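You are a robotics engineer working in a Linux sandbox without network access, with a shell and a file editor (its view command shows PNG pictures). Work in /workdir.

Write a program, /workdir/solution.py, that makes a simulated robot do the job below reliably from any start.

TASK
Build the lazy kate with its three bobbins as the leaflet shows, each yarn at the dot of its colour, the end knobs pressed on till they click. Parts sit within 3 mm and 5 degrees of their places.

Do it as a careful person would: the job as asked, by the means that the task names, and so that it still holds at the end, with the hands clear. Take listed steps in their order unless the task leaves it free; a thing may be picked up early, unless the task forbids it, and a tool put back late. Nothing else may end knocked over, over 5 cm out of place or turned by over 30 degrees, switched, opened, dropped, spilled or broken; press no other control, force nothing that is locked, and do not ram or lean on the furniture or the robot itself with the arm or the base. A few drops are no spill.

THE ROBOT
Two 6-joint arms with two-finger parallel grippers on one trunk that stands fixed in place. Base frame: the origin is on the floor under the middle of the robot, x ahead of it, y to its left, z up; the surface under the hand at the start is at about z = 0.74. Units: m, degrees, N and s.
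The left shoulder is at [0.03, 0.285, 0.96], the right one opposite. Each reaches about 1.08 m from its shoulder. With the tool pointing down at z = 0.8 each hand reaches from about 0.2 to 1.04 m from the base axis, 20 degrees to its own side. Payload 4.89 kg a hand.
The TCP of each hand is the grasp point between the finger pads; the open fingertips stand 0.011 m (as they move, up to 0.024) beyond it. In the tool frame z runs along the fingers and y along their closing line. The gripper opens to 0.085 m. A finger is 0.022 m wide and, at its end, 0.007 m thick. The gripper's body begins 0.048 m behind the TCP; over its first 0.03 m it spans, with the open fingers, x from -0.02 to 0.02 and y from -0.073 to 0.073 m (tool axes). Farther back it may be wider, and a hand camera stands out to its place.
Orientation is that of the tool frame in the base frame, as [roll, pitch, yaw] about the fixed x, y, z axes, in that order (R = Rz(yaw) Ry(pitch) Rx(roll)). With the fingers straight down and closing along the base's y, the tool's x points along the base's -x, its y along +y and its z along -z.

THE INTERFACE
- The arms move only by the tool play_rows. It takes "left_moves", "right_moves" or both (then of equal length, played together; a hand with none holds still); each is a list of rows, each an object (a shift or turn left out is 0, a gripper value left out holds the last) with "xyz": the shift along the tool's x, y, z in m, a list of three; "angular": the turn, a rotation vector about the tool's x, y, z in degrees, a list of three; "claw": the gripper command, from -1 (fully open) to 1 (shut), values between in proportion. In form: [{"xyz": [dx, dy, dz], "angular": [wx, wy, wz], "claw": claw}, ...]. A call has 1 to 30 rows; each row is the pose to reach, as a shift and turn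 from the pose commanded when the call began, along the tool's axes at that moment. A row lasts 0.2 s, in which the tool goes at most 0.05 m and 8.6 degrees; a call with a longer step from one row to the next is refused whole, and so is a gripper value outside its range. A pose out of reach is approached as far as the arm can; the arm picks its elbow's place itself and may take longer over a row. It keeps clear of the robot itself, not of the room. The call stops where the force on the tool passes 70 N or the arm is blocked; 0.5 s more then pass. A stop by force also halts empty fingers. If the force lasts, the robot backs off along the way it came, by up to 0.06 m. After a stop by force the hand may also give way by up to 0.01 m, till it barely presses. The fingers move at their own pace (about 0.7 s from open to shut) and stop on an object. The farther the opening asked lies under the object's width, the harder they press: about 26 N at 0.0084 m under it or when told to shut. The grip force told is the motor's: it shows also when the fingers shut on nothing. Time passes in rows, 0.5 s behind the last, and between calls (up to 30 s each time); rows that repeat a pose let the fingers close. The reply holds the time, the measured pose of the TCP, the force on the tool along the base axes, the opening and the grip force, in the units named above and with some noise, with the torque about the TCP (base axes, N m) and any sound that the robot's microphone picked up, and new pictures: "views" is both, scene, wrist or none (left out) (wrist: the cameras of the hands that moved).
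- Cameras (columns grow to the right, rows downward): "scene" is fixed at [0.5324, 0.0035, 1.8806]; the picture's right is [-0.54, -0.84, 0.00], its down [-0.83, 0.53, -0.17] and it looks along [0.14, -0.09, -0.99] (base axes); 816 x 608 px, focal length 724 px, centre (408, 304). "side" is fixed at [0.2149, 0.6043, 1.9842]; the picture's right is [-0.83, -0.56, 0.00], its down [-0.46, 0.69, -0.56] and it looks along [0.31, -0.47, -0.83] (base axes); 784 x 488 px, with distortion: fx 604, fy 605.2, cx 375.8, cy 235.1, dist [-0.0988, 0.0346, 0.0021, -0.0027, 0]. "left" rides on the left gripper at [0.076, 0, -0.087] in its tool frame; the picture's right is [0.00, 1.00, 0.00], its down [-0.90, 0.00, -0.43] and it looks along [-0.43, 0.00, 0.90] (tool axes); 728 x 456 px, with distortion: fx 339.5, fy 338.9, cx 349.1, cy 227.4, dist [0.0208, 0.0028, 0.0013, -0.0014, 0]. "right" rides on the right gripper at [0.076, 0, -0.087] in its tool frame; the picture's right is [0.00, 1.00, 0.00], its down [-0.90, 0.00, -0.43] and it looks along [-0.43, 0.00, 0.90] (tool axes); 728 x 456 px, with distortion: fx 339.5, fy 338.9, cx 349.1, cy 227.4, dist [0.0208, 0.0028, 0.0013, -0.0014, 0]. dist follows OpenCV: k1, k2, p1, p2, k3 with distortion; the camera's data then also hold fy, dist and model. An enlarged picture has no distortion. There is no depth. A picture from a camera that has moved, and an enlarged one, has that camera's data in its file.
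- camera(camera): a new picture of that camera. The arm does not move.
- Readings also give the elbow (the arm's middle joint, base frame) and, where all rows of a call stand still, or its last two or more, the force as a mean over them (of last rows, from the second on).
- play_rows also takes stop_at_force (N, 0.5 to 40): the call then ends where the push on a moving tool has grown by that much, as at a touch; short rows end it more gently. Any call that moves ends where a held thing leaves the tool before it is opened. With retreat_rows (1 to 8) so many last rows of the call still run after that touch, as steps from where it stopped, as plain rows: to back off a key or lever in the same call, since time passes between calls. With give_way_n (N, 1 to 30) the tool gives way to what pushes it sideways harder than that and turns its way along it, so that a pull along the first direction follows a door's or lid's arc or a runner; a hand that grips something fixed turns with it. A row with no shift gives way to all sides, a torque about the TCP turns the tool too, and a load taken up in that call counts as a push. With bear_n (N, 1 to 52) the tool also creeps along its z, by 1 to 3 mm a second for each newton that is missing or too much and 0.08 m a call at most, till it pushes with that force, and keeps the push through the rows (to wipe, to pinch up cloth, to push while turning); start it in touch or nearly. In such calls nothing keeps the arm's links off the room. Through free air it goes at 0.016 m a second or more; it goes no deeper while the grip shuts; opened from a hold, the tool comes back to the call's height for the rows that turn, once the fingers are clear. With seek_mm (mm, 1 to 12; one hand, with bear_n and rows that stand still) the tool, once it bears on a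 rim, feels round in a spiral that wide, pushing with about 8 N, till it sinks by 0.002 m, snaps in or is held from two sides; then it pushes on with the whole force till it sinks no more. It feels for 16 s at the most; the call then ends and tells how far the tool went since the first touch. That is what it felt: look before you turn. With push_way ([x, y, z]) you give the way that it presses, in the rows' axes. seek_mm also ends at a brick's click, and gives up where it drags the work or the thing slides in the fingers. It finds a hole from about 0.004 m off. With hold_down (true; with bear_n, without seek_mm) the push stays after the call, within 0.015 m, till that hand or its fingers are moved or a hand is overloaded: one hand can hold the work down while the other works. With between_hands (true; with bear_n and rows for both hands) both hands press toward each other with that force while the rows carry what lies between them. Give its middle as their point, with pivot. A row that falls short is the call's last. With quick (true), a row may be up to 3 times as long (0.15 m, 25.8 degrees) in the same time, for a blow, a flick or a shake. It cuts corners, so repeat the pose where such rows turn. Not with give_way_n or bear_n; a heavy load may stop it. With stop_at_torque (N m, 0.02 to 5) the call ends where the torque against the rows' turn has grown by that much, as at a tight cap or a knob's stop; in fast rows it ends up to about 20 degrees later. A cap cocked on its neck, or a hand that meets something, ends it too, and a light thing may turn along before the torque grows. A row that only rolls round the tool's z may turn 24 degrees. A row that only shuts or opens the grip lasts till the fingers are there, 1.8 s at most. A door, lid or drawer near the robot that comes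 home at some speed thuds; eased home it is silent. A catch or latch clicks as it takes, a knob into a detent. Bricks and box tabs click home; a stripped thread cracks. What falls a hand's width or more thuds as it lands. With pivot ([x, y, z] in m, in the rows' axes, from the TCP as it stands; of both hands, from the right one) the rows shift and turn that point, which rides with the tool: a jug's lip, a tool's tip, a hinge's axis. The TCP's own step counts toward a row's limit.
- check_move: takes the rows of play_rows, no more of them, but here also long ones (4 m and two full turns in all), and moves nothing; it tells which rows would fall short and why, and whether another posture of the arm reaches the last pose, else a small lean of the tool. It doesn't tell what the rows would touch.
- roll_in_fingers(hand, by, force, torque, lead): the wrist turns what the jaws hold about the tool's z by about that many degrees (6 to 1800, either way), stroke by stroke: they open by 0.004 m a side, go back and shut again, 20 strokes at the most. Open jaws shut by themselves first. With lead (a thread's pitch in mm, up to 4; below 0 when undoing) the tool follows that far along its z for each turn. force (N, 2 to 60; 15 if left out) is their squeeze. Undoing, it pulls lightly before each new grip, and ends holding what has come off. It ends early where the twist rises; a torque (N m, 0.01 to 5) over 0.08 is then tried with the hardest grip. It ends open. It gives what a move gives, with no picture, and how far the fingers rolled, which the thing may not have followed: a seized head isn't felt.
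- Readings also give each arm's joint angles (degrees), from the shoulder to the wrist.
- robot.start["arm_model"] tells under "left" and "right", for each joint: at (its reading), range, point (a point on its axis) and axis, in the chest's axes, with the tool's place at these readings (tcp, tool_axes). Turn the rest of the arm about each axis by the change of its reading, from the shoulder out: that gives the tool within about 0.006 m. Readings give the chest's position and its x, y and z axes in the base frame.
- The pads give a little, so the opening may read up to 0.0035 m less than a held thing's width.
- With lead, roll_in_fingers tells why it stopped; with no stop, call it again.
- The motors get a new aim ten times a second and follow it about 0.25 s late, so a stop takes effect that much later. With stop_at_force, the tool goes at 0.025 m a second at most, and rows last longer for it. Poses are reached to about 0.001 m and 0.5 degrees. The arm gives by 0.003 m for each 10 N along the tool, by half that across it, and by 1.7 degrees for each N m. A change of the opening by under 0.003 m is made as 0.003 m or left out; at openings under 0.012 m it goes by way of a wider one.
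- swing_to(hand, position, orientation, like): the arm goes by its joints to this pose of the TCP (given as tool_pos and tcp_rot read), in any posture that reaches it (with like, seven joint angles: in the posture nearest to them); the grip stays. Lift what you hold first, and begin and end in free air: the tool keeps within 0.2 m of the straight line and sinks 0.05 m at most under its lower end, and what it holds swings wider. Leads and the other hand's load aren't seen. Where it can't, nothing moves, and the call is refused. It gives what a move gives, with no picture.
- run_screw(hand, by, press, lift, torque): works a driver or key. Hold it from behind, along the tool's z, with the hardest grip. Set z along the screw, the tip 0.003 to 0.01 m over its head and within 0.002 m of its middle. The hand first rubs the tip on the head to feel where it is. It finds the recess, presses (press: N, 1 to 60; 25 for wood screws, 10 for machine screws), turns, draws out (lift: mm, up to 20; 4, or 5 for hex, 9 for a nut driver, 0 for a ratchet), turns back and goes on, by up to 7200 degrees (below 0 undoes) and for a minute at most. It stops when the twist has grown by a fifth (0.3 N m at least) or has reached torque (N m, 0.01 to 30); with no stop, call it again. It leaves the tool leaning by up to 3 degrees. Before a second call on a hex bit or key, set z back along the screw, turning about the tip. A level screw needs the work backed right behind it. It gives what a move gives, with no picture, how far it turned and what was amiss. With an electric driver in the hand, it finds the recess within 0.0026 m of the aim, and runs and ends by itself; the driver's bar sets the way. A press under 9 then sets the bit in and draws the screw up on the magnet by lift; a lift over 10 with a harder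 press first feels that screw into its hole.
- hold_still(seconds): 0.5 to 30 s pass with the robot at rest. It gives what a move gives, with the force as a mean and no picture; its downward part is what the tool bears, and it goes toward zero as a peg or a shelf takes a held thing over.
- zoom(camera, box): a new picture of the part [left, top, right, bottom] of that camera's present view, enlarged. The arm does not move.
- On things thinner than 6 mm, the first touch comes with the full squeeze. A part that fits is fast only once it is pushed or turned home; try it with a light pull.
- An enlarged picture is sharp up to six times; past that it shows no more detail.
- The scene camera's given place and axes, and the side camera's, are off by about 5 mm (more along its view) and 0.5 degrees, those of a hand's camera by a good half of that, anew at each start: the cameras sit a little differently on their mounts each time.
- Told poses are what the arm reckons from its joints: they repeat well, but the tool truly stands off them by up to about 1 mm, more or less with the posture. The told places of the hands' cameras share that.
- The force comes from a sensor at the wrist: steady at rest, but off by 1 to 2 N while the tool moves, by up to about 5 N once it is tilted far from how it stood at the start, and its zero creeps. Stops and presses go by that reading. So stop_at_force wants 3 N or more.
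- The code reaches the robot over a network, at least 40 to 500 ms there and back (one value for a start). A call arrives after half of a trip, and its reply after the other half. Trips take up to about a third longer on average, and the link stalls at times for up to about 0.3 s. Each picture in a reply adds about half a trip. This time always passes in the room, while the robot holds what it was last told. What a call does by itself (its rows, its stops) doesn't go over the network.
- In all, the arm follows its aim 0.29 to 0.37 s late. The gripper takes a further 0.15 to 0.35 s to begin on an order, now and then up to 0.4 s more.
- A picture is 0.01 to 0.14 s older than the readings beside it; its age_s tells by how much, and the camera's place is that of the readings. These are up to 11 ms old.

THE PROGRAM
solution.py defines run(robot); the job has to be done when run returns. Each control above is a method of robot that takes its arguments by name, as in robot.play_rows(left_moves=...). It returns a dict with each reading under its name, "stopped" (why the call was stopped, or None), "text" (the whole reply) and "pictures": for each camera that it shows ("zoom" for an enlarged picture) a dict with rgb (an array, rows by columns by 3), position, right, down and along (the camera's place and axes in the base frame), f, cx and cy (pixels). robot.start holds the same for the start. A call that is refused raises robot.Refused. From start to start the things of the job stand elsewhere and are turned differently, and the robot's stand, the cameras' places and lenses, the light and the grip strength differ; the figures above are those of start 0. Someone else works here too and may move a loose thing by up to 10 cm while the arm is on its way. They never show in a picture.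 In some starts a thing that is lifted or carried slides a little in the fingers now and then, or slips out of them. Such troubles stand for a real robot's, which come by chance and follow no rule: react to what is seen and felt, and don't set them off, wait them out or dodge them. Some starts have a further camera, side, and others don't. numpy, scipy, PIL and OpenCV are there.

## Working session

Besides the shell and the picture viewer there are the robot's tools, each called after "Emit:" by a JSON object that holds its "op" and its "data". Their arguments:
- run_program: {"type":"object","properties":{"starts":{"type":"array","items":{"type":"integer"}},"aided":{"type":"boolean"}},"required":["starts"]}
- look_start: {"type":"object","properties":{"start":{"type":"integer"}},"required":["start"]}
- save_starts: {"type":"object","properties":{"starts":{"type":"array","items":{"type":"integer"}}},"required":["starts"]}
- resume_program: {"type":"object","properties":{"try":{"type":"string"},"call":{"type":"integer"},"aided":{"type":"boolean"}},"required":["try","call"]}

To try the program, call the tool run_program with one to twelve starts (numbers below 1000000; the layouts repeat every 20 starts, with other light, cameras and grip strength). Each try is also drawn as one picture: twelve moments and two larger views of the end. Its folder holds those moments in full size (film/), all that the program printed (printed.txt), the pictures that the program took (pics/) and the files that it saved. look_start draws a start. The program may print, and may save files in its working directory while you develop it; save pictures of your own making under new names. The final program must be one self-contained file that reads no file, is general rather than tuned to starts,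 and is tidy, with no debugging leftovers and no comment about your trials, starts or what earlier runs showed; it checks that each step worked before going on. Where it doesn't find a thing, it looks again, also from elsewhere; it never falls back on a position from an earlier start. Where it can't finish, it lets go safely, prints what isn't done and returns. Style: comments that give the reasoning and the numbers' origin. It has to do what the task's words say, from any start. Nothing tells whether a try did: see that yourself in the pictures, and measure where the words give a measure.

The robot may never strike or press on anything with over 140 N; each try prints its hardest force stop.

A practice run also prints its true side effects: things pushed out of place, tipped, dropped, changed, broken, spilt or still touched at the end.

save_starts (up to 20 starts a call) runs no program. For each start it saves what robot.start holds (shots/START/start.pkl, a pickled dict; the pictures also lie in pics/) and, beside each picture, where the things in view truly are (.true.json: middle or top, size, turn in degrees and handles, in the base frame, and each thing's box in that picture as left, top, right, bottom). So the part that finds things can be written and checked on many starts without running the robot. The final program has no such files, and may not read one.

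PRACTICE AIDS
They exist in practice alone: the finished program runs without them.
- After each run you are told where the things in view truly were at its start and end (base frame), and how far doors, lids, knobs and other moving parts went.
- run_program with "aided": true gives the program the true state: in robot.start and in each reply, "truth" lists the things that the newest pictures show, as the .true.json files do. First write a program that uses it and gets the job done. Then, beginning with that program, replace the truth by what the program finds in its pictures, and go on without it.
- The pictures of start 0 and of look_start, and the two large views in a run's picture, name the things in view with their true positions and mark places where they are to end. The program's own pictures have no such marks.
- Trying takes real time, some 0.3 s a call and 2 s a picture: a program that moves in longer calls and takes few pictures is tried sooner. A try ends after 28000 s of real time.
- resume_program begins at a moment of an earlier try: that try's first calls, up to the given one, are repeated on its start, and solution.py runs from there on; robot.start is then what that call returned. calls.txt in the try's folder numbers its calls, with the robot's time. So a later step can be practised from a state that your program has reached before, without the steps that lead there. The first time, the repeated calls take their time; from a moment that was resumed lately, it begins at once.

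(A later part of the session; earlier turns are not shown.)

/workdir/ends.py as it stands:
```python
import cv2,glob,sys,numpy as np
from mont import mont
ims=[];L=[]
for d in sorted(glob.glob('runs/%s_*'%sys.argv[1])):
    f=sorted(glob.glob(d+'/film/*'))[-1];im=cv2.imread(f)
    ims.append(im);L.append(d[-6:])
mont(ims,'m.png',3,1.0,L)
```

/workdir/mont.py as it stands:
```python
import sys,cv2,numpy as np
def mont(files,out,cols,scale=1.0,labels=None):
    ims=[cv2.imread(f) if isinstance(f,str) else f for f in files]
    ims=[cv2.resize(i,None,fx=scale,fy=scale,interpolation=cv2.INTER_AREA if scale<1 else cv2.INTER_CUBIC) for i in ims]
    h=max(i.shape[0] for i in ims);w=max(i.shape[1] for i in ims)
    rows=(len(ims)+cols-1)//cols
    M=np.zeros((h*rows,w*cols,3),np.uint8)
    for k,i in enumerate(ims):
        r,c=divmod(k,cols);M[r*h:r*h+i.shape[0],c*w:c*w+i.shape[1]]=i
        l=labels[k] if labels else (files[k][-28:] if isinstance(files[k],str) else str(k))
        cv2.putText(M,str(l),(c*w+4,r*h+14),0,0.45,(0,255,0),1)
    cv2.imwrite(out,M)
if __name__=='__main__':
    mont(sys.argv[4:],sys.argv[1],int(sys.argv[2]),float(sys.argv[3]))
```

Emit:
{"op": "run_program", "data": {"starts": [322,323,324,325,327,329,330,331,339,326,328,333]}}

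```text
start 322: the program ran to its end; ended at 910 s after 426 calls; force stops 0; side effects: none; picture: runs/048_start322/film.png
truly, at the start (base frame, m): lazy kate base middle [0.662, -0.046, 0.756], turned 170.0 degrees; steel rod middle [0.62, 0.207, 0.822], turned -92.0 degrees; brake washer middle [0.636, 0.257, 0.772], turned -92.0 degrees; grooved whorl middle [0.618, -0.282, 0.759], turned -87.0 degrees; wound core middle [0.791, -0.336, 0.787], turned 74.0 degrees; bobbin flange middle [0.723, -0.248, 0.757], turned -75.0 degrees; steel rod middle [0.675, 0.205, 0.822], turned -92.0 degrees; brake washer middle [0.706, 0.255, 0.772], turned -92.0 degrees; grooved whorl middle [0.623, -0.369, 0.759], turned -87.0 degrees; wound core middle [0.827, -0.474, 0.787], turned -133.0 degrees; bobbin flange middle [0.709, -0.365, 0.757], turned -87.0 degrees; steel rod middle [0.73, 0.204, 0.822], turned -92.0 degrees; brake washer middle [0.776, 0.253, 0.772], turned -92.0 degrees; grooved whorl middle [0.594, -0.461, 0.759], turned 125.0 degrees; wound core middle [0.792, -0.274, 0.787], turned -87.0 degrees; bobbin flange middle [0.719, -0.476, 0.757], turned 153.0 degrees
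truly, at the end (base frame, m): lazy kate base middle [0.662, -0.046, 0.756], turned 170.0 degrees; steel rod middle [0.661, -0.052, 0.827], turned -92.0 degrees; brake washer middle [0.661, -0.052, 0.777], turned -92.0 degrees; grooved whorl middle [0.567, -0.035, 0.789], turned -86.0 degrees; wound core middle [0.754, -0.069, 0.831], turned 113.0 degrees; bobbin flange middle [0.661, -0.052, 0.871], turned -75.0 degrees; steel rod middle [0.567, -0.036, 0.827], turned -97.0 degrees; brake washer middle [0.567, -0.035, 0.777], turned -86.0 degrees; grooved whorl middle [0.661, -0.052, 0.789], turned -86.0 degrees; wound core middle [0.661, -0.052, 0.831], turned -133.0 degrees; bobbin flange middle [0.567, -0.035, 0.871], turned -87.0 degrees; steel rod middle [0.754, -0.069, 0.827], turned -91.0 degrees; brake washer middle [0.754, -0.069, 0.777], turned -64.0 degrees; grooved whorl middle [0.754, -0.069, 0.789], turned 127.0 degrees; wound core middle [0.567, -0.036, 0.831], turned -87.0 degrees; bobbin flange middle [0.754, -0.069, 0.871], turned 153.0 degrees
Setback: the fingers did not close on the tipped bar
Setback: the fingers did not close on the tipped bar
Setback: the fingers did not close on the tipped bar
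The lazy kate is built.

start 323: the program ran to its end; ended at 599 s after 352 calls; force stops 0; side effects: none; picture: runs/048_start323/film.png
truly, at the start (base frame, m): lazy kate base middle [0.645, 0.006, 0.756], turned -143.0 degrees; steel rod middle [0.563, 0.208, 0.822], turned -89.0 degrees; brake washer middle [0.577, 0.26, 0.772], turned -89.0 degrees; grooved whorl middle [0.577, -0.198, 0.759], turned -138.0 degrees; wound core middle [0.74, -0.302, 0.787], turned -147.0 degrees; bobbin flange middle [0.66, -0.228, 0.757], turned -90.0 degrees; steel rod middle [0.618, 0.209, 0.822], turned -89.0 degrees; brake washer middle [0.647, 0.261, 0.772], turned -89.0 degrees; grooved whorl middle [0.573, -0.315, 0.759], turned -90.0 degrees; wound core middle [0.842, -0.367, 0.775], turned 3.0 degrees; bobbin flange middle [0.66, -0.315, 0.757], turned -90.0 degrees; steel rod middle [0.673, 0.21, 0.822], turned -89.0 degrees; brake washer middle [0.717, 0.262, 0.772], turned -89.0 degrees; grooved whorl middle [0.551, -0.431, 0.759], turned -33.0 degrees; wound core middle [0.748, -0.198, 0.787], turned 52.0 degrees; bobbin flange middle [0.66, -0.402, 0.757], turned -90.0 degrees
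truly, at the end (base frame, m): lazy kate base middle [0.645, 0.006, 0.756], turned -143.0 degrees; steel rod middle [0.572, -0.056, 0.827], turned -85.0 degrees; brake washer middle [0.725, 0.058, 0.777], turned -87.0 degrees; grooved whorl middle [0.573, -0.056, 0.789], turned -129.0 degrees; wound core middle [0.725, 0.058, 0.831], turned -147.0 degrees; bobbin flange middle [0.725, 0.058, 0.871], turned -90.0 degrees; steel rod middle [0.725, 0.058, 0.827], turned -88.0 degrees; brake washer middle [0.572, -0.056, 0.777], turned -91.0 degrees; grooved whorl middle [0.725, 0.058, 0.789], turned -90.0 degrees; wound core middle [0.649, 0.001, 0.831], turned 3.0 degrees; bobbin flange middle [0.573, -0.056, 0.871], turned -90.0 degrees; steel rod middle [0.649, 0.001, 0.827], turned -89.0 degrees; brake washer middle [0.649, 0.001, 0.777], turned -89.0 degrees; grooved whorl middle [0.649, 0.001, 0.789], turned -36.0 degrees; wound core middle [0.573, -0.056, 0.831], turned 52.0 degrees; bobbin flange middle [0.649, 0.001, 0.871], turned -90.0 degrees
The lazy kate is built.

start 324: the program ran to its end; ended at 648 s after 386 calls; force stops 0; side effects: none; picture: runs/048_start324/film.png
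truly, at the start (base frame, m): lazy kate base middle [0.645, 0.035, 0.756], turned 25.0 degrees; steel rod middle [0.588, 0.259, 0.822], turned -74.0 degrees; brake washer middle [0.588, 0.312, 0.772], turned -74.0 degrees; grooved whorl middle [0.573, -0.178, 0.759], turned -90.0 degrees; wound core middle [0.747, -0.265, 0.787], turned -90.0 degrees; bobbin flange middle [0.672, -0.164, 0.757], turned 60.0 degrees; steel rod middle [0.64, 0.274, 0.822], turned -74.0 degrees; brake washer middle [0.655, 0.331, 0.772], turned -74.0 degrees; grooved whorl middle [0.573, -0.265, 0.759], turned -90.0 degrees; wound core middle [0.783, -0.389, 0.787], turned 173.0 degrees; bobbin flange middle [0.66, -0.265, 0.757], turned -90.0 degrees; steel rod middle [0.693, 0.289, 0.822], turned -74.0 degrees; brake washer middle [0.723, 0.351, 0.772], turned -74.0 degrees; grooved whorl middle [0.584, -0.361, 0.759], turned 16.0 degrees; wound core middle [0.747, -0.178, 0.787], turned -90.0 degrees; bobbin flange middle [0.673, -0.375, 0.757], turned 12.0 degrees
truly, at the end (base frame, m): lazy kate base middle [0.645, 0.035, 0.756], turned 25.0 degrees; steel rod middle [0.729, 0.08, 0.827], turned -74.0 degrees; brake washer middle [0.642, 0.041, 0.777], turned -65.0 degrees; grooved whorl middle [0.556, 0.001, 0.789], turned -89.0 degrees; wound core middle [0.556, 0.001, 0.831], turned -91.0 degrees; bobbin flange middle [0.729, 0.08, 0.871], turned 60.0 degrees; steel rod middle [0.642, 0.041, 0.827], turned -75.0 degrees; brake washer middle [0.729, 0.08, 0.777], turned -55.0 degrees; grooved whorl middle [0.642, 0.041, 0.789], turned -91.0 degrees; wound core middle [0.642, 0.041, 0.831], turned 172.0 degrees; bobbin flange middle [0.642, 0.041, 0.871], turned -90.0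 degrees; steel rod middle [0.556, 0.001, 0.827], turned -81.0 degrees; brake washer middle [0.556, 0.001, 0.777], turned -65.0 degrees; grooved whorl middle [0.729, 0.08, 0.789], turned 33.0 degrees; wound core middle [0.729, 0.08, 0.831], turned -150.0 degrees; bobbin flange middle [0.556, 0.001, 0.871], turned 15.0 degrees
Setback: the whorl has left the fingers
The lazy kate is built.

start 325: the program ran to its end; ended at 664 s after 373 calls; force stops 0; side effects: none; picture: runs/048_start325/film.png
truly, at the start (base frame, m): lazy kate base middle [0.66, 0.03, 0.756], turned -39.0 degrees; steel rod middle [0.625, 0.254, 0.822], turned -85.0 degrees; brake washer middle [0.635, 0.306, 0.772], turned -85.0 degrees; grooved whorl middle [0.616, -0.19, 0.759], turned -88.0 degrees; wound core middle [0.803, -0.33, 0.787], turned -53.0 degrees; bobbin flange middle [0.72, -0.174, 0.757], turned -3.0 degrees; steel rod middle [0.679, 0.259, 0.822], turned -85.0 degrees; brake washer middle [0.704, 0.313, 0.772], turned -85.0 degrees; grooved whorl middle [0.62, -0.277, 0.759], turned -88.0 degrees; wound core middle [0.891, -0.323, 0.775], turned 74.0 degrees; bobbin flange middle [0.707, -0.25, 0.757], turned -83.0 degrees; steel rod middle [0.734, 0.264, 0.822], turned -85.0 degrees; brake washer middle [0.774, 0.319, 0.772], turned -85.0 degrees; grooved whorl middle [0.624, -0.383, 0.759], turned 121.0 degrees; wound core middle [0.79, -0.183, 0.787], turned -88.0 degrees; bobbin flange middle [0.71, -0.36, 0.757], turned -88.0 degrees
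truly, at the end (base frame, m): lazy kate base middle [0.66, 0.03, 0.756], turned -39.0 degrees; steel rod middle [0.738, -0.025, 0.827], turned -84.0 degrees; brake washer middle [0.664, 0.035, 0.777], turned -79.0 degrees; grooved whorl middle [0.664, 0.035, 0.789], turned -85.0 degrees; wound core middle [0.59, 0.095, 0.831], turned -53.0 degrees; bobbin flange middle [0.59, 0.094, 0.871], turned -23.0 degrees; steel rod middle [0.59, 0.095, 0.827], turned -85.0 degrees; brake washer middle [0.737, -0.025, 0.777], turned -84.0 degrees; grooved whorl middle [0.59, 0.095, 0.789], turned -14.0 degrees; wound core middle [0.664, 0.035, 0.831], turned 74.0 degrees; bobbin flange middle [0.664, 0.034, 0.871], turned -81.0 degrees; steel rod middle [0.664, 0.035, 0.827], turned -84.0 degrees; brake washer middle [0.59, 0.095, 0.777], turned -79.0 degrees; grooved whorl middle [0.737, -0.025, 0.789], turned 123.0 degrees; wound core middle [0.737, -0.025, 0.831], turned -87.0 degrees; bobbin flange middle [0.737, -0.025, 0.871], turned -73.0 degrees
Setback: the whorl is not where it was
The lazy kate is built.

start 327: the program ran to its end; ended at 578 s after 363 calls; force stops 0; side effects: none; picture: runs/048_start327/film.png
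truly, at the start (base frame, m): lazy kate base middle [0.628, -0.019, 0.756], turned 5.0 degrees; steel rod middle [0.525, 0.217, 0.822], turned -97.0 degrees; brake washer middle [0.546, 0.266, 0.772], turned -97.0 degrees; grooved whorl middle [0.578, -0.192, 0.759], turned -16.0 degrees; wound core middle [0.747, -0.315, 0.787], turned -90.0 degrees; bobbin flange middle [0.66, -0.228, 0.757], turned -90.0 degrees; steel rod middle [0.579, 0.21, 0.822], turned -97.0 degrees; brake washer middle [0.615, 0.257, 0.772], turned -97.0 degrees; grooved whorl middle [0.57, -0.281, 0.759], turned -27.0 degrees; wound core middle [0.821, -0.399, 0.775], turned 17.0 degrees; bobbin flange middle [0.672, -0.328, 0.757], turned -134.0 degrees; steel rod middle [0.634, 0.203, 0.822], turned -97.0 degrees; brake washer middle [0.685, 0.248, 0.772], turned -97.0 degrees; grooved whorl middle [0.535, -0.396, 0.759], turned -119.0 degrees; wound core middle [0.728, -0.232, 0.787], turned -5.0 degrees; bobbin flange middle [0.664, -0.434, 0.757], turned 47.0 degrees
truly, at the end (base frame, m): lazy kate base middle [0.628, -0.019, 0.756], turned 5.0 degrees; steel rod middle [0.533, -0.021, 0.827], turned -97.0 degrees; brake washer middle [0.722, -0.005, 0.777], turned -103.0 degrees; grooved whorl middle [0.722, -0.005, 0.789], turned -11.0 degrees; wound core middle [0.533, -0.021, 0.831], turned -90.0 degrees; bobbin flange middle [0.628, -0.013, 0.871], turned -90.0 degrees; steel rod middle [0.722, -0.005, 0.827], turned -98.0 degrees; brake washer middle [0.628, -0.013, 0.777], turned -100.0 degrees; grooved whorl middle [0.628, -0.013, 0.789], turned -25.0 degrees; wound core middle [0.628, -0.013, 0.831], turned 16.0 degrees; bobbin flange middle [0.722, -0.005, 0.871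], turned -133.0 degrees; steel rod middle [0.627, -0.013, 0.827], turned -96.0 degrees; brake washer middle [0.533, -0.021, 0.777], turned -104.0 degrees; grooved whorl middle [0.533, -0.021, 0.789], turned -119.0 degrees; wound core middle [0.722, -0.005, 0.831], turned -4.0 degrees; bobbin flange middle [0.533, -0.021, 0.871], turned 47.0 degrees
The lazy kate is built.

start 329: the program ran to its end; ended at 664 s after 396 calls; force stops 0; side effects: none; picture: runs/048_start329/film.png
truly, at the start (base frame, m): lazy kate base middle [0.674, -0.031, 0.756], turned 156.0 degrees; steel rod middle [0.651, 0.197, 0.822], turned -81.0 degrees; brake washer middle [0.658, 0.25, 0.772], turned -81.0 degrees; grooved whorl middle [0.628, -0.277, 0.759], turned -91.0 degrees; wound core middle [0.785, -0.351, 0.787], turned 115.0 degrees; bobbin flange middle [0.715, -0.277, 0.757], turned -91.0 degrees; steel rod middle [0.705, 0.205, 0.822], turned -81.0 degrees; brake washer middle [0.727, 0.261, 0.772], turned -81.0 degrees; grooved whorl middle [0.627, -0.364, 0.759], turned -91.0 degrees; wound core middle [0.831, -0.479, 0.787], turned -35.0 degrees; bobbin flange middle [0.714, -0.364, 0.757], turned -91.0 degrees; steel rod middle [0.76, 0.214, 0.822], turned -81.0 degrees; brake washer middle [0.796, 0.271, 0.772], turned -81.0 degrees; grooved whorl middle [0.585, -0.474, 0.759], turned -178.0 degrees; wound core middle [0.765, -0.178, 0.761], turned 3.0 degrees; bobbin flange middle [0.714, -0.451, 0.757], turned -91.0 degrees
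truly, at the end (base frame, m): lazy kate base middle [0.674, -0.031, 0.756], turned 156.0 degrees; steel rod middle [0.671, -0.036, 0.827], turned -81.0 degrees; brake washer middle [0.585, 0.003, 0.777], turned -69.0 degrees; grooved whorl middle [0.585, 0.003, 0.789], turned -103.0 degrees; wound core middle [0.758, -0.075, 0.831], turned 115.0 degrees; bobbin flange middle [0.758, -0.075, 0.871], turned -91.0 degrees; steel rod middle [0.585, 0.003, 0.827], turned -81.0 degrees; brake washer middle [0.758, -0.076, 0.777], turned -24.0 degrees; grooved whorl middle [0.758, -0.075, 0.789], turned -121.0 degrees; wound core middle [0.672, -0.036, 0.831], turned -35.0 degrees; bobbin flange middle [0.585, 0.003, 0.871], turned -91.0 degrees; steel rod middle [0.758, -0.075, 0.827], turned -80.0 degrees; brake washer middle [0.671, -0.036, 0.777], turned -64.0 degrees; grooved whorl middle [0.671, -0.036, 0.789], turned -169.0 degrees; wound core middle [0.585, 0.004, 0.831], turned 82.0 degrees; bobbin flange middle [0.672, -0.036, 0.871], turned -90.0 degrees
Setback: the whorl is not where it was
Setback: the whorl has left the fingers
The lazy kate is built.

start 330: the program ran to its end; ended at 634 s after 362 calls; force stops 0; side effects: none; picture: runs/048_start330/film.png
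truly, at the start (base frame, m): lazy kate base middle [0.683, 0.108, 0.756], turned 155.0 degrees; steel rod middle [0.623, 0.298, 0.822], turned -79.0 degrees; brake washer middle [0.627, 0.35, 0.772], turned -79.0 degrees; grooved whorl middle [0.614, -0.137, 0.759], turned 134.0 degrees; wound core middle [0.797, -0.265, 0.787], turned -90.0 degrees; bobbin flange middle [0.71, -0.178, 0.757], turned -90.0 degrees; steel rod middle [0.677, 0.308, 0.822], turned -79.0 degrees; brake washer middle [0.696, 0.364, 0.772], turned -79.0 degrees; grooved whorl middle [0.623, -0.265, 0.759], turned -90.0 degrees; wound core middle [0.822, -0.374, 0.787], turned -128.0 degrees; bobbin flange middle [0.71, -0.265, 0.757], turned -90.0 degrees; steel rod middle [0.731, 0.319, 0.822], turned -79.0 degrees; brake washer middle [0.765, 0.378, 0.772], turned -79.0 degrees; grooved whorl middle [0.595, -0.346, 0.759], turned -29.0 degrees; wound core middle [0.797, -0.15, 0.787], turned -15.0 degrees; bobbin flange middle [0.71, -0.352, 0.757], turned -90.0 degrees
truly, at the end (base frame, m): lazy kate base middle [0.683, 0.108, 0.756], turned 155.0 degrees; steel rod middle [0.767, 0.062, 0.827], turned -80.0 degrees; brake washer middle [0.595, 0.142, 0.777], turned -64.0 degrees; grooved whorl middle [0.681, 0.102, 0.789], turned 139.0 degrees; wound core middle [0.767, 0.063, 0.831], turned -90.0 degrees; bobbin flange middle [0.767, 0.063, 0.871], turned -150.0 degrees; steel rod middle [0.681, 0.102, 0.827], turned -79.0 degrees; brake washer middle [0.681, 0.102, 0.777], turned -64.0 degrees; grooved whorl middle [0.767, 0.062, 0.789], turned -157.0 degrees; wound core middle [0.681, 0.103, 0.831], turned -127.0 degrees; bobbin flange middle [0.681, 0.103, 0.871],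 turned -90.0 degrees; steel rod middle [0.595, 0.142, 0.827], turned -79.0 degrees; brake washer middle [0.767, 0.062, 0.777], turned -67.0 degrees; grooved whorl middle [0.594, 0.143, 0.789], turned -28.0 degrees; wound core middle [0.594, 0.143, 0.831], turned -14.0 degrees; bobbin flange middle [0.594, 0.143, 0.871], turned -89.0 degrees
Setback: the washer is not where it was
The lazy kate is built.

start 331: the program ran to its end; ended at 741 s after 385 calls; force stops 0; side effects: none; picture: runs/048_start331/film.png
truly, at the start (base frame, m): lazy kate base middle [0.706, -0.095, 0.756], turned -85.0 degrees; steel rod middle [0.647, 0.152, 0.822], turned -93.0 degrees; brake washer middle [0.665, 0.202, 0.772], turned -93.0 degrees; grooved whorl middle [0.623, -0.328, 0.759], turned -90.0 degrees; wound core middle [0.797, -0.415, 0.787], turned -90.0 degrees; bobbin flange middle [0.71, -0.328, 0.757], turned -90.0 degrees; steel rod middle [0.702, 0.149, 0.822], turned -93.0 degrees; brake washer middle [0.735, 0.198, 0.772], turned -93.0 degrees; grooved whorl middle [0.623, -0.415, 0.759], turned -90.0 degrees; wound core middle [0.887, -0.478, 0.775], turned 32.0 degrees; bobbin flange middle [0.71, -0.415, 0.757], turned -90.0 degrees; steel rod middle [0.757, 0.146, 0.822], turned -93.0 degrees; brake washer middle [0.805, 0.194, 0.772], turned -93.0 degrees; grooved whorl middle [0.623, -0.502, 0.759], turned -90.0 degrees; wound core middle [0.785, -0.355, 0.787], turned 79.0 degrees; bobbin flange middle [0.71, -0.502, 0.757], turned -90.0 degrees
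truly, at the end (base frame, m): lazy kate base middle [0.706, -0.095, 0.756], turned -85.0 degrees; steel rod middle [0.721, -0.189, 0.827], turned -94.0 degrees; brake washer middle [0.712, -0.094, 0.777], turned -96.0 degrees; grooved whorl middle [0.703, 0.0, 0.789], turned -90.0 degrees; wound core middle [0.703, 0.001, 0.831], turned -80.0 degrees; bobbin flange middle [0.703, 0.0, 0.871], turned -90.0 degrees; steel rod middle [0.712, -0.094, 0.827], turned -94.0 degrees; brake washer middle [0.721, -0.189, 0.777], turned -130.0 degrees; grooved whorl middle [0.721, -0.189, 0.789], turned -90.0 degrees; wound core middle [0.712, -0.095, 0.831], turned 32.0 degrees; bobbin flange middle [0.712, -0.095, 0.871], turned -90.0 degrees; steel rod middle [0.703, 0.0, 0.827], turned -94.0 degrees; brake washer middle [0.703, 0.0, 0.777], turned -99.0 degrees; grooved whorl middle [0.712, -0.094, 0.789], turned -90.0 degrees; wound core middle [0.721, -0.189, 0.831], turned 79.0 degrees; bobbin flange middle [0.721, -0.189, 0.871], turned -89.0 degrees
Setback: the red core is not where it was
The lazy kate is built.

start 339: the program ran to its end; ended at 615 s after 366 calls; force stops 0; side effects: none; picture: runs/048_start339/film.png
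truly, at the start (base frame, m): lazy kate base middle [0.657, -0.083, 0.756], turned -39.0 degrees; steel rod middle [0.601, 0.147, 0.822], turned -88.0 degrees; brake washer middle [0.614, 0.199, 0.772], turned -88.0 degrees; grooved whorl middle [0.573, -0.278, 0.759], turned -90.0 degrees; wound core middle [0.747, -0.365, 0.787], turned -90.0 degrees; bobbin flange middle [0.676, -0.285, 0.757], turned -163.0 degrees; steel rod middle [0.656, 0.149, 0.822], turned -88.0 degrees; brake washer middle [0.684, 0.202, 0.772], turned -88.0 degrees; grooved whorl middle [0.573, -0.365, 0.759], turned -90.0 degrees; wound core middle [0.781, -0.484, 0.787], turned 138.0 degrees; bobbin flange middle [0.66, -0.365, 0.757], turned -90.0 degrees; steel rod middle [0.711, 0.152, 0.822], turned -88.0 degrees; brake washer middle [0.754, 0.204, 0.772], turned -88.0 degrees; grooved whorl middle [0.523, -0.466, 0.757], turned 144.0 degrees; wound core middle [0.747, -0.278, 0.787], turned -90.0 degrees; bobbin flange middle [0.66, -0.452, 0.757], turned -90.0 degrees
truly, at the end (base frame, m): lazy kate base middle [0.657, -0.083, 0.756], turned -39.0 degrees; steel rod middle [0.587, -0.018, 0.827], turned -87.0 degrees; brake washer middle [0.661, -0.078, 0.777], turned -85.0 degrees; grooved whorl middle [0.661, -0.078, 0.789], turned -89.0 degrees; wound core middle [0.587, -0.018, 0.831], turned -90.0 degrees; bobbin flange middle [0.587, -0.018, 0.871], turned 178.0 degrees; steel rod middle [0.661, -0.078, 0.827], turned -87.0 degrees; brake washer middle [0.734, -0.138, 0.777], turned -71.0 degrees; grooved whorl middle [0.587, -0.018, 0.789], turned -89.0 degrees; wound core middle [0.661, -0.078, 0.831], turned 137.0 degrees; bobbin flange middle [0.661, -0.078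, 0.871], turned -89.0 degrees; steel rod middle [0.734, -0.138, 0.827], turned -87.0 degrees; brake washer middle [0.587, -0.018, 0.777], turned -89.0 degrees; grooved whorl middle [0.734, -0.138, 0.789], turned 130.0 degrees; wound core middle [0.734, -0.138, 0.831], turned -90.0 degrees; bobbin flange middle [0.734, -0.138, 0.871], turned -94.0 degrees
The lazy kate is built.

start 326: the program ran to its end; ended at 665 s after 393 calls; force stops 0; side effects: none; picture: runs/048_start326/film.png
truly, at the start (base frame, m): lazy kate base middle [0.742, -0.006, 0.756], turned -10.0 degrees; steel rod middle [0.668, 0.227, 0.822], turned -75.0 degrees; brake washer middle [0.669, 0.28, 0.772], turned -75.0 degrees; grooved whorl middle [0.674, -0.202, 0.759], turned -93.0 degrees; wound core middle [0.879, -0.351, 0.787], turned -76.0 degrees; bobbin flange middle [0.761, -0.222, 0.757], turned -93.0 degrees; steel rod middle [0.721, 0.241, 0.822], turned -75.0 degrees; brake washer middle [0.737, 0.298, 0.772], turned -75.0 degrees; grooved whorl middle [0.669, -0.289, 0.759], turned -93.0 degrees; wound core middle [0.94, -0.417, 0.76], turned 91.0 degrees; bobbin flange middle [0.756, -0.293, 0.757], turned -93.0 degrees; steel rod middle [0.774, 0.255, 0.822], turned -75.0 degrees; brake washer middle [0.805, 0.316, 0.772], turned -75.0 degrees; grooved whorl middle [0.632, -0.378, 0.759], turned -24.0 degrees; wound core middle [0.847, -0.211, 0.787], turned -93.0 degrees; bobbin flange middle [0.795, -0.417, 0.757], turned -26.0 degrees
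truly, at the end (base frame, m): lazy kate base middle [0.742, -0.006, 0.756], turned -10.0 degrees; steel rod middle [0.743, 0.0, 0.827], turned -75.0 degrees; brake washer middle [0.837, -0.017, 0.777], turned -64.0 degrees; grooved whorl middle [0.65, 0.017, 0.789], turned -95.0 degrees; wound core middle [0.65, 0.017, 0.831], turned -76.0 degrees; bobbin flange middle [0.65, 0.017, 0.871], turned -134.0 degrees; steel rod middle [0.837, -0.016, 0.827], turned -76.0 degrees; brake washer middle [0.743, 0.0, 0.777], turned -63.0 degrees; grooved whorl middle [0.743, 0.0, 0.789], turned -95.0 degrees; wound core middle [0.744, 0.0, 0.831], turned 105.0 degrees; bobbin flange middle [0.744, 0.0, 0.871], turned -93.0 degrees; steel rod middle [0.65, 0.017, 0.827], turned -75.0 degrees; brake washer middle [0.65, 0.017, 0.777], turned -71.0 degrees; grooved whorl middle [0.837, -0.017, 0.789], turned -20.0 degrees; wound core middle [0.837, -0.016, 0.831], turned -93.0 degrees; bobbin flange middle [0.837, -0.016, 0.871], turned -25.0 degrees
The lazy kate is built.

start 328: the program ran to its end; ended at 641 s after 394 calls; force stops 0; side effects: none; picture: runs/048_start328/film.png
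truly, at the start (base frame, m): lazy kate base middle [0.74, -0.062, 0.756], turned 106.0 degrees; steel rod middle [0.705, 0.152, 0.822], turned -88.0 degrees; brake washer middle [0.718, 0.203, 0.772], turned -88.0 degrees; grooved whorl middle [0.673, -0.278, 0.759], turned -90.0 degrees; wound core middle [0.847, -0.365, 0.787], turned -90.0 degrees; bobbin flange middle [0.76, -0.278, 0.757], turned -90.0 degrees; steel rod middle [0.76, 0.154, 0.822], turned -88.0 degrees; brake washer middle [0.788, 0.206, 0.772], turned -88.0 degrees; grooved whorl middle [0.673, -0.365, 0.759], turned -90.0 degrees; wound core middle [0.95, -0.448, 0.761], turned -94.0 degrees; bobbin flange middle [0.76, -0.365, 0.757], turned -90.0 degrees; steel rod middle [0.815, 0.156, 0.822], turned -88.0 degrees; brake washer middle [0.858, 0.208, 0.772], turned -88.0 degrees; grooved whorl middle [0.673, -0.452, 0.759], turned -90.0 degrees; wound core middle [0.83, -0.271, 0.787], turned 50.0 degrees; bobbin flange middle [0.776, -0.48, 0.757], turned 63.0 degrees
truly, at the end (base frame, m): lazy kate base middle [0.74, -0.062, 0.756], turned 106.0 degrees; steel rod middle [0.707, 0.028, 0.827], turned -87.0 degrees; brake washer middle [0.734, -0.063, 0.777], turned -87.0 degrees; grooved whorl middle [0.708, 0.027, 0.789], turned -90.0 degrees; wound core middle [0.76, -0.155, 0.831], turned -90.0 degrees; bobbin flange middle [0.76, -0.155, 0.871], turned -90.0 degrees; steel rod middle [0.734, -0.063, 0.827], turned -88.0 degrees; brake washer middle [0.76, -0.154, 0.777], turned 4.0 degrees; grooved whorl middle [0.76, -0.155, 0.789], turned -90.0 degrees; wound core middle [0.734, -0.063, 0.831], turned -104.0 degrees; bobbin flange middle [0.734, -0.063, 0.871], turned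 -91.0 degrees; steel rod middle [0.76, -0.154, 0.827], turned -87.0 degrees; brake washer middle [0.707, 0.028, 0.777], turned -83.0 degrees; grooved whorl middle [0.734, -0.063, 0.789], turned -90.0 degrees; wound core middle [0.708, 0.028, 0.831], turned 50.0 degrees; bobbin flange middle [0.708, 0.028, 0.871], turned 64.0 degrees
Setback: the flange is not where it was
The lazy kate is built.

start 333: the program ran to its end; ended at 770 s after 372 calls; force stops 0; side effects: none; picture: runs/048_start333/film.png
truly, at the start (base frame, m): lazy kate base middle [0.625, -0.088, 0.756], turned -175.0 degrees; steel rod middle [0.596, 0.156, 0.822], turned -84.0 degrees; brake washer middle [0.605, 0.208, 0.772], turned -84.0 degrees; grooved whorl middle [0.581, -0.254, 0.759], turned 13.0 degrees; wound core middle [0.747, -0.365, 0.787], turned -90.0 degrees; bobbin flange middle [0.66, -0.278, 0.757], turned -90.0 degrees; steel rod middle [0.651, 0.162, 0.822], turned -84.0 degrees; brake washer middle [0.675, 0.216, 0.772], turned -84.0 degrees; grooved whorl middle [0.573, -0.365, 0.759], turned -90.0 degrees; wound core middle [0.831, -0.472, 0.775], turned 11.0 degrees; bobbin flange middle [0.66, -0.365, 0.757], turned -90.0 degrees; steel rod middle [0.705, 0.168, 0.822], turned -84.0 degrees; brake washer middle [0.745, 0.223, 0.772], turned -84.0 degrees; grooved whorl middle [0.551, -0.461, 0.759], turned -145.0 degrees; wound core middle [0.756, -0.164, 0.761], turned -178.0 degrees; bobbin flange middle [0.66, -0.452, 0.757], turned -90.0 degrees
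truly, at the end (base frame, m): lazy kate base middle [0.625, -0.088, 0.756], turned -175.0 degrees; steel rod middle [0.531, -0.102, 0.827], turned -82.0 degrees; brake washer middle [0.531, -0.101, 0.777], turned -77.0 degrees; grooved whorl middle [0.721, -0.086, 0.789], turned 19.0 degrees; wound core middle [0.721, -0.086, 0.831], turned -90.0 degrees; bobbin flange middle [0.721, -0.086, 0.871], turned -90.0 degrees; steel rod middle [0.72, -0.086, 0.827], turned -83.0 degrees; brake washer middle [0.626, -0.094, 0.777], turned -82.0 degrees; grooved whorl middle [0.626, -0.094, 0.789], turned -90.0 degrees; wound core middle [0.626, -0.094, 0.831], turned 12.0 degrees; bobbin flange middle [0.626, -0.094, 0.871], turned -70.0 degrees; steel rod middle [0.626, -0.094, 0.827], turned -84.0 degrees; brake washer middle [0.721, -0.086, 0.777], turned -76.0 degrees; grooved whorl middle [0.531, -0.101, 0.789], turned -128.0 degrees; wound core middle [0.531, -0.102, 0.831], turned -156.0 degrees; bobbin flange middle [0.531, -0.102, 0.871], turned -90.0 degrees
The lazy kate is built.
```

```bash
cd /workdir && python ends.py 048 && grep -n "" runs/048_start322/calls.txt | sed -n 275,372p | cut -c1-150; ls runs/048_start322/pics | tail -60 | tr '\n' ' '
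```

```text
275:275 579.4 s check_move
276:276 581.8 s play_rows
277:277 583.8 s play_rows
278:278 585.8 s play_rows
279:279 587.6 s play_rows
280:280 592.0 s play_rows
281:281 592.4 s camera
282:282 595.1 s check_move
283:283 598.3 s play_rows
284:284 598.7 s zoom
285:285 600.5 s play_rows
286:286 600.9 s zoom
287:287 619.1 s check_move
288:288 621.3 s play_rows
289:289 621.7 s zoom
290:290 628.6 s check_move
291:291 631.0 s play_rows
292:292 633.0 s play_rows
293:293 634.8 s play_rows
294:294 636.6 s play_rows
295:295 641.0 s play_rows
296:296 641.4 s camera
297:297 647.2 s play_rows
298:298 647.6 s zoom
299:299 652.0 s play_rows
300:300 652.6 s check_move
301:301 655.9 s play_rows
302:302 656.3 s zoom
303:303 658.1 s play_rows
304:304 658.4 s zoom
305:305 672.3 s check_move
306:306 674.5 s play_rows
307:307 674.9 s zoom
308:308 681.4 s check_move
309:309 683.8 s play_rows
310:310 685.8 s play_rows
311:311 687.8 s play_rows
312:312 689.8 s play_rows
313:313 694.1 s play_rows
314:314 694.5 s camera
315:315 699.1 s play_rows
316:316 699.5 s camera
317:317 702.9 s play_rows
318:318 703.3 s camera
319:319 707.0 s play_rows
320:320 707.5 s camera
321:321 710.9 s play_rows
322:322 711.3 s camera
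323:323 716.5 s play_rows
324:324 719.2 s play_rows
325:325 719.6 s camera
326:326 723.1 s play_rows
327:327 723.5 s camera
328:328 727.3 s play_rows
329:329 727.7 s camera
330:330 731.0 s play_rows
331:331 731.4 s camera
332:332 736.5 s play_rows
333:333 736.9 s check_move
334:334 740.2 s play_rows
335:335 740.6 s zoom
336:336 742.4 s play_rows
337:337 742.8 s zoom
338:338 745.6 s check_move
339:339 748.0 s play_rows
340:340 748.4 s zoom
341:341 749.8 s check_move
342:342 751.8 s play_rows
343:343 753.6 s play_rows
344:344 758.2 s play_rows
345:345 760.0 s play_rows
346:346 760.4 s zoom
347:347 761.0 s zoom
348:348 761.6 s zoom
349:349 763.6 s play_rows
350:350 764.0 s zoom
351:351 764.8 s zoom
352:352 767.0 s play_rows
353:353 768.4 s play_rows
354:354 769.8 s play_rows
355:355 771.1 s play_rows
356:356 772.5 s play_rows
357:357 774.0 s hold_still
358:358 776.4 s play_rows
359:359 777.9 s hold_still
360:360 781.5 s play_rows
361:361 784.1 s play_rows
362:362 786.3 s play_rows
363:363 786.7 s zoom
364:364 788.6 s check_move
365:365 791.6 s play_rows
366:366 792.0 s zoom
367:367 793.6 s check_move
368:368 795.4 s play_rows
369:369 795.9 s zoom
370:370 797.2 s check_move
371:371 799.6 s play_rows
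372:372 801.6 s play_rows
367_left.json 367_left.png 369_left.json 369_left.png 372_right.json 372_right.png 374_right.json 374_right.png 376_right.json 376_right.png 378_right.json 378_right.png 383_zoom.json 383_zoom.png 385_zoom.json 385_zoom.png 388_zoom.json 388_zoom.png 394_zoom.json 394_zoom.png 395_zoom.json 395_zoom.png 396_zoom.json 396_zoom.png 398_zoom.json 398_zoom.png 399_zoom.json 399_zoom.png 412_zoom.json 412_zoom.png 415_zoom.json 415_zoom.png 418_zoom.json 418_zoom.png 423_zoom.json 423_zoom.png 424_zoom.json 424_zoom.png 433_zoom.json 433_zoom.png 439_zoom.json 439_zoom.png 442_zoom.json 442_zoom.png 447_zoom.json 447_zoom.png 448_zoom.json 448_zoom.png 454_zoom.json 454_zoom.png 460_zoom.json 460_zoom.png 463_zoom.json 463_zoom.png 468_zoom.json 468_zoom.png 469_zoom.json 469_zoom.png 473_zoom.json 473_zoom.png 
```

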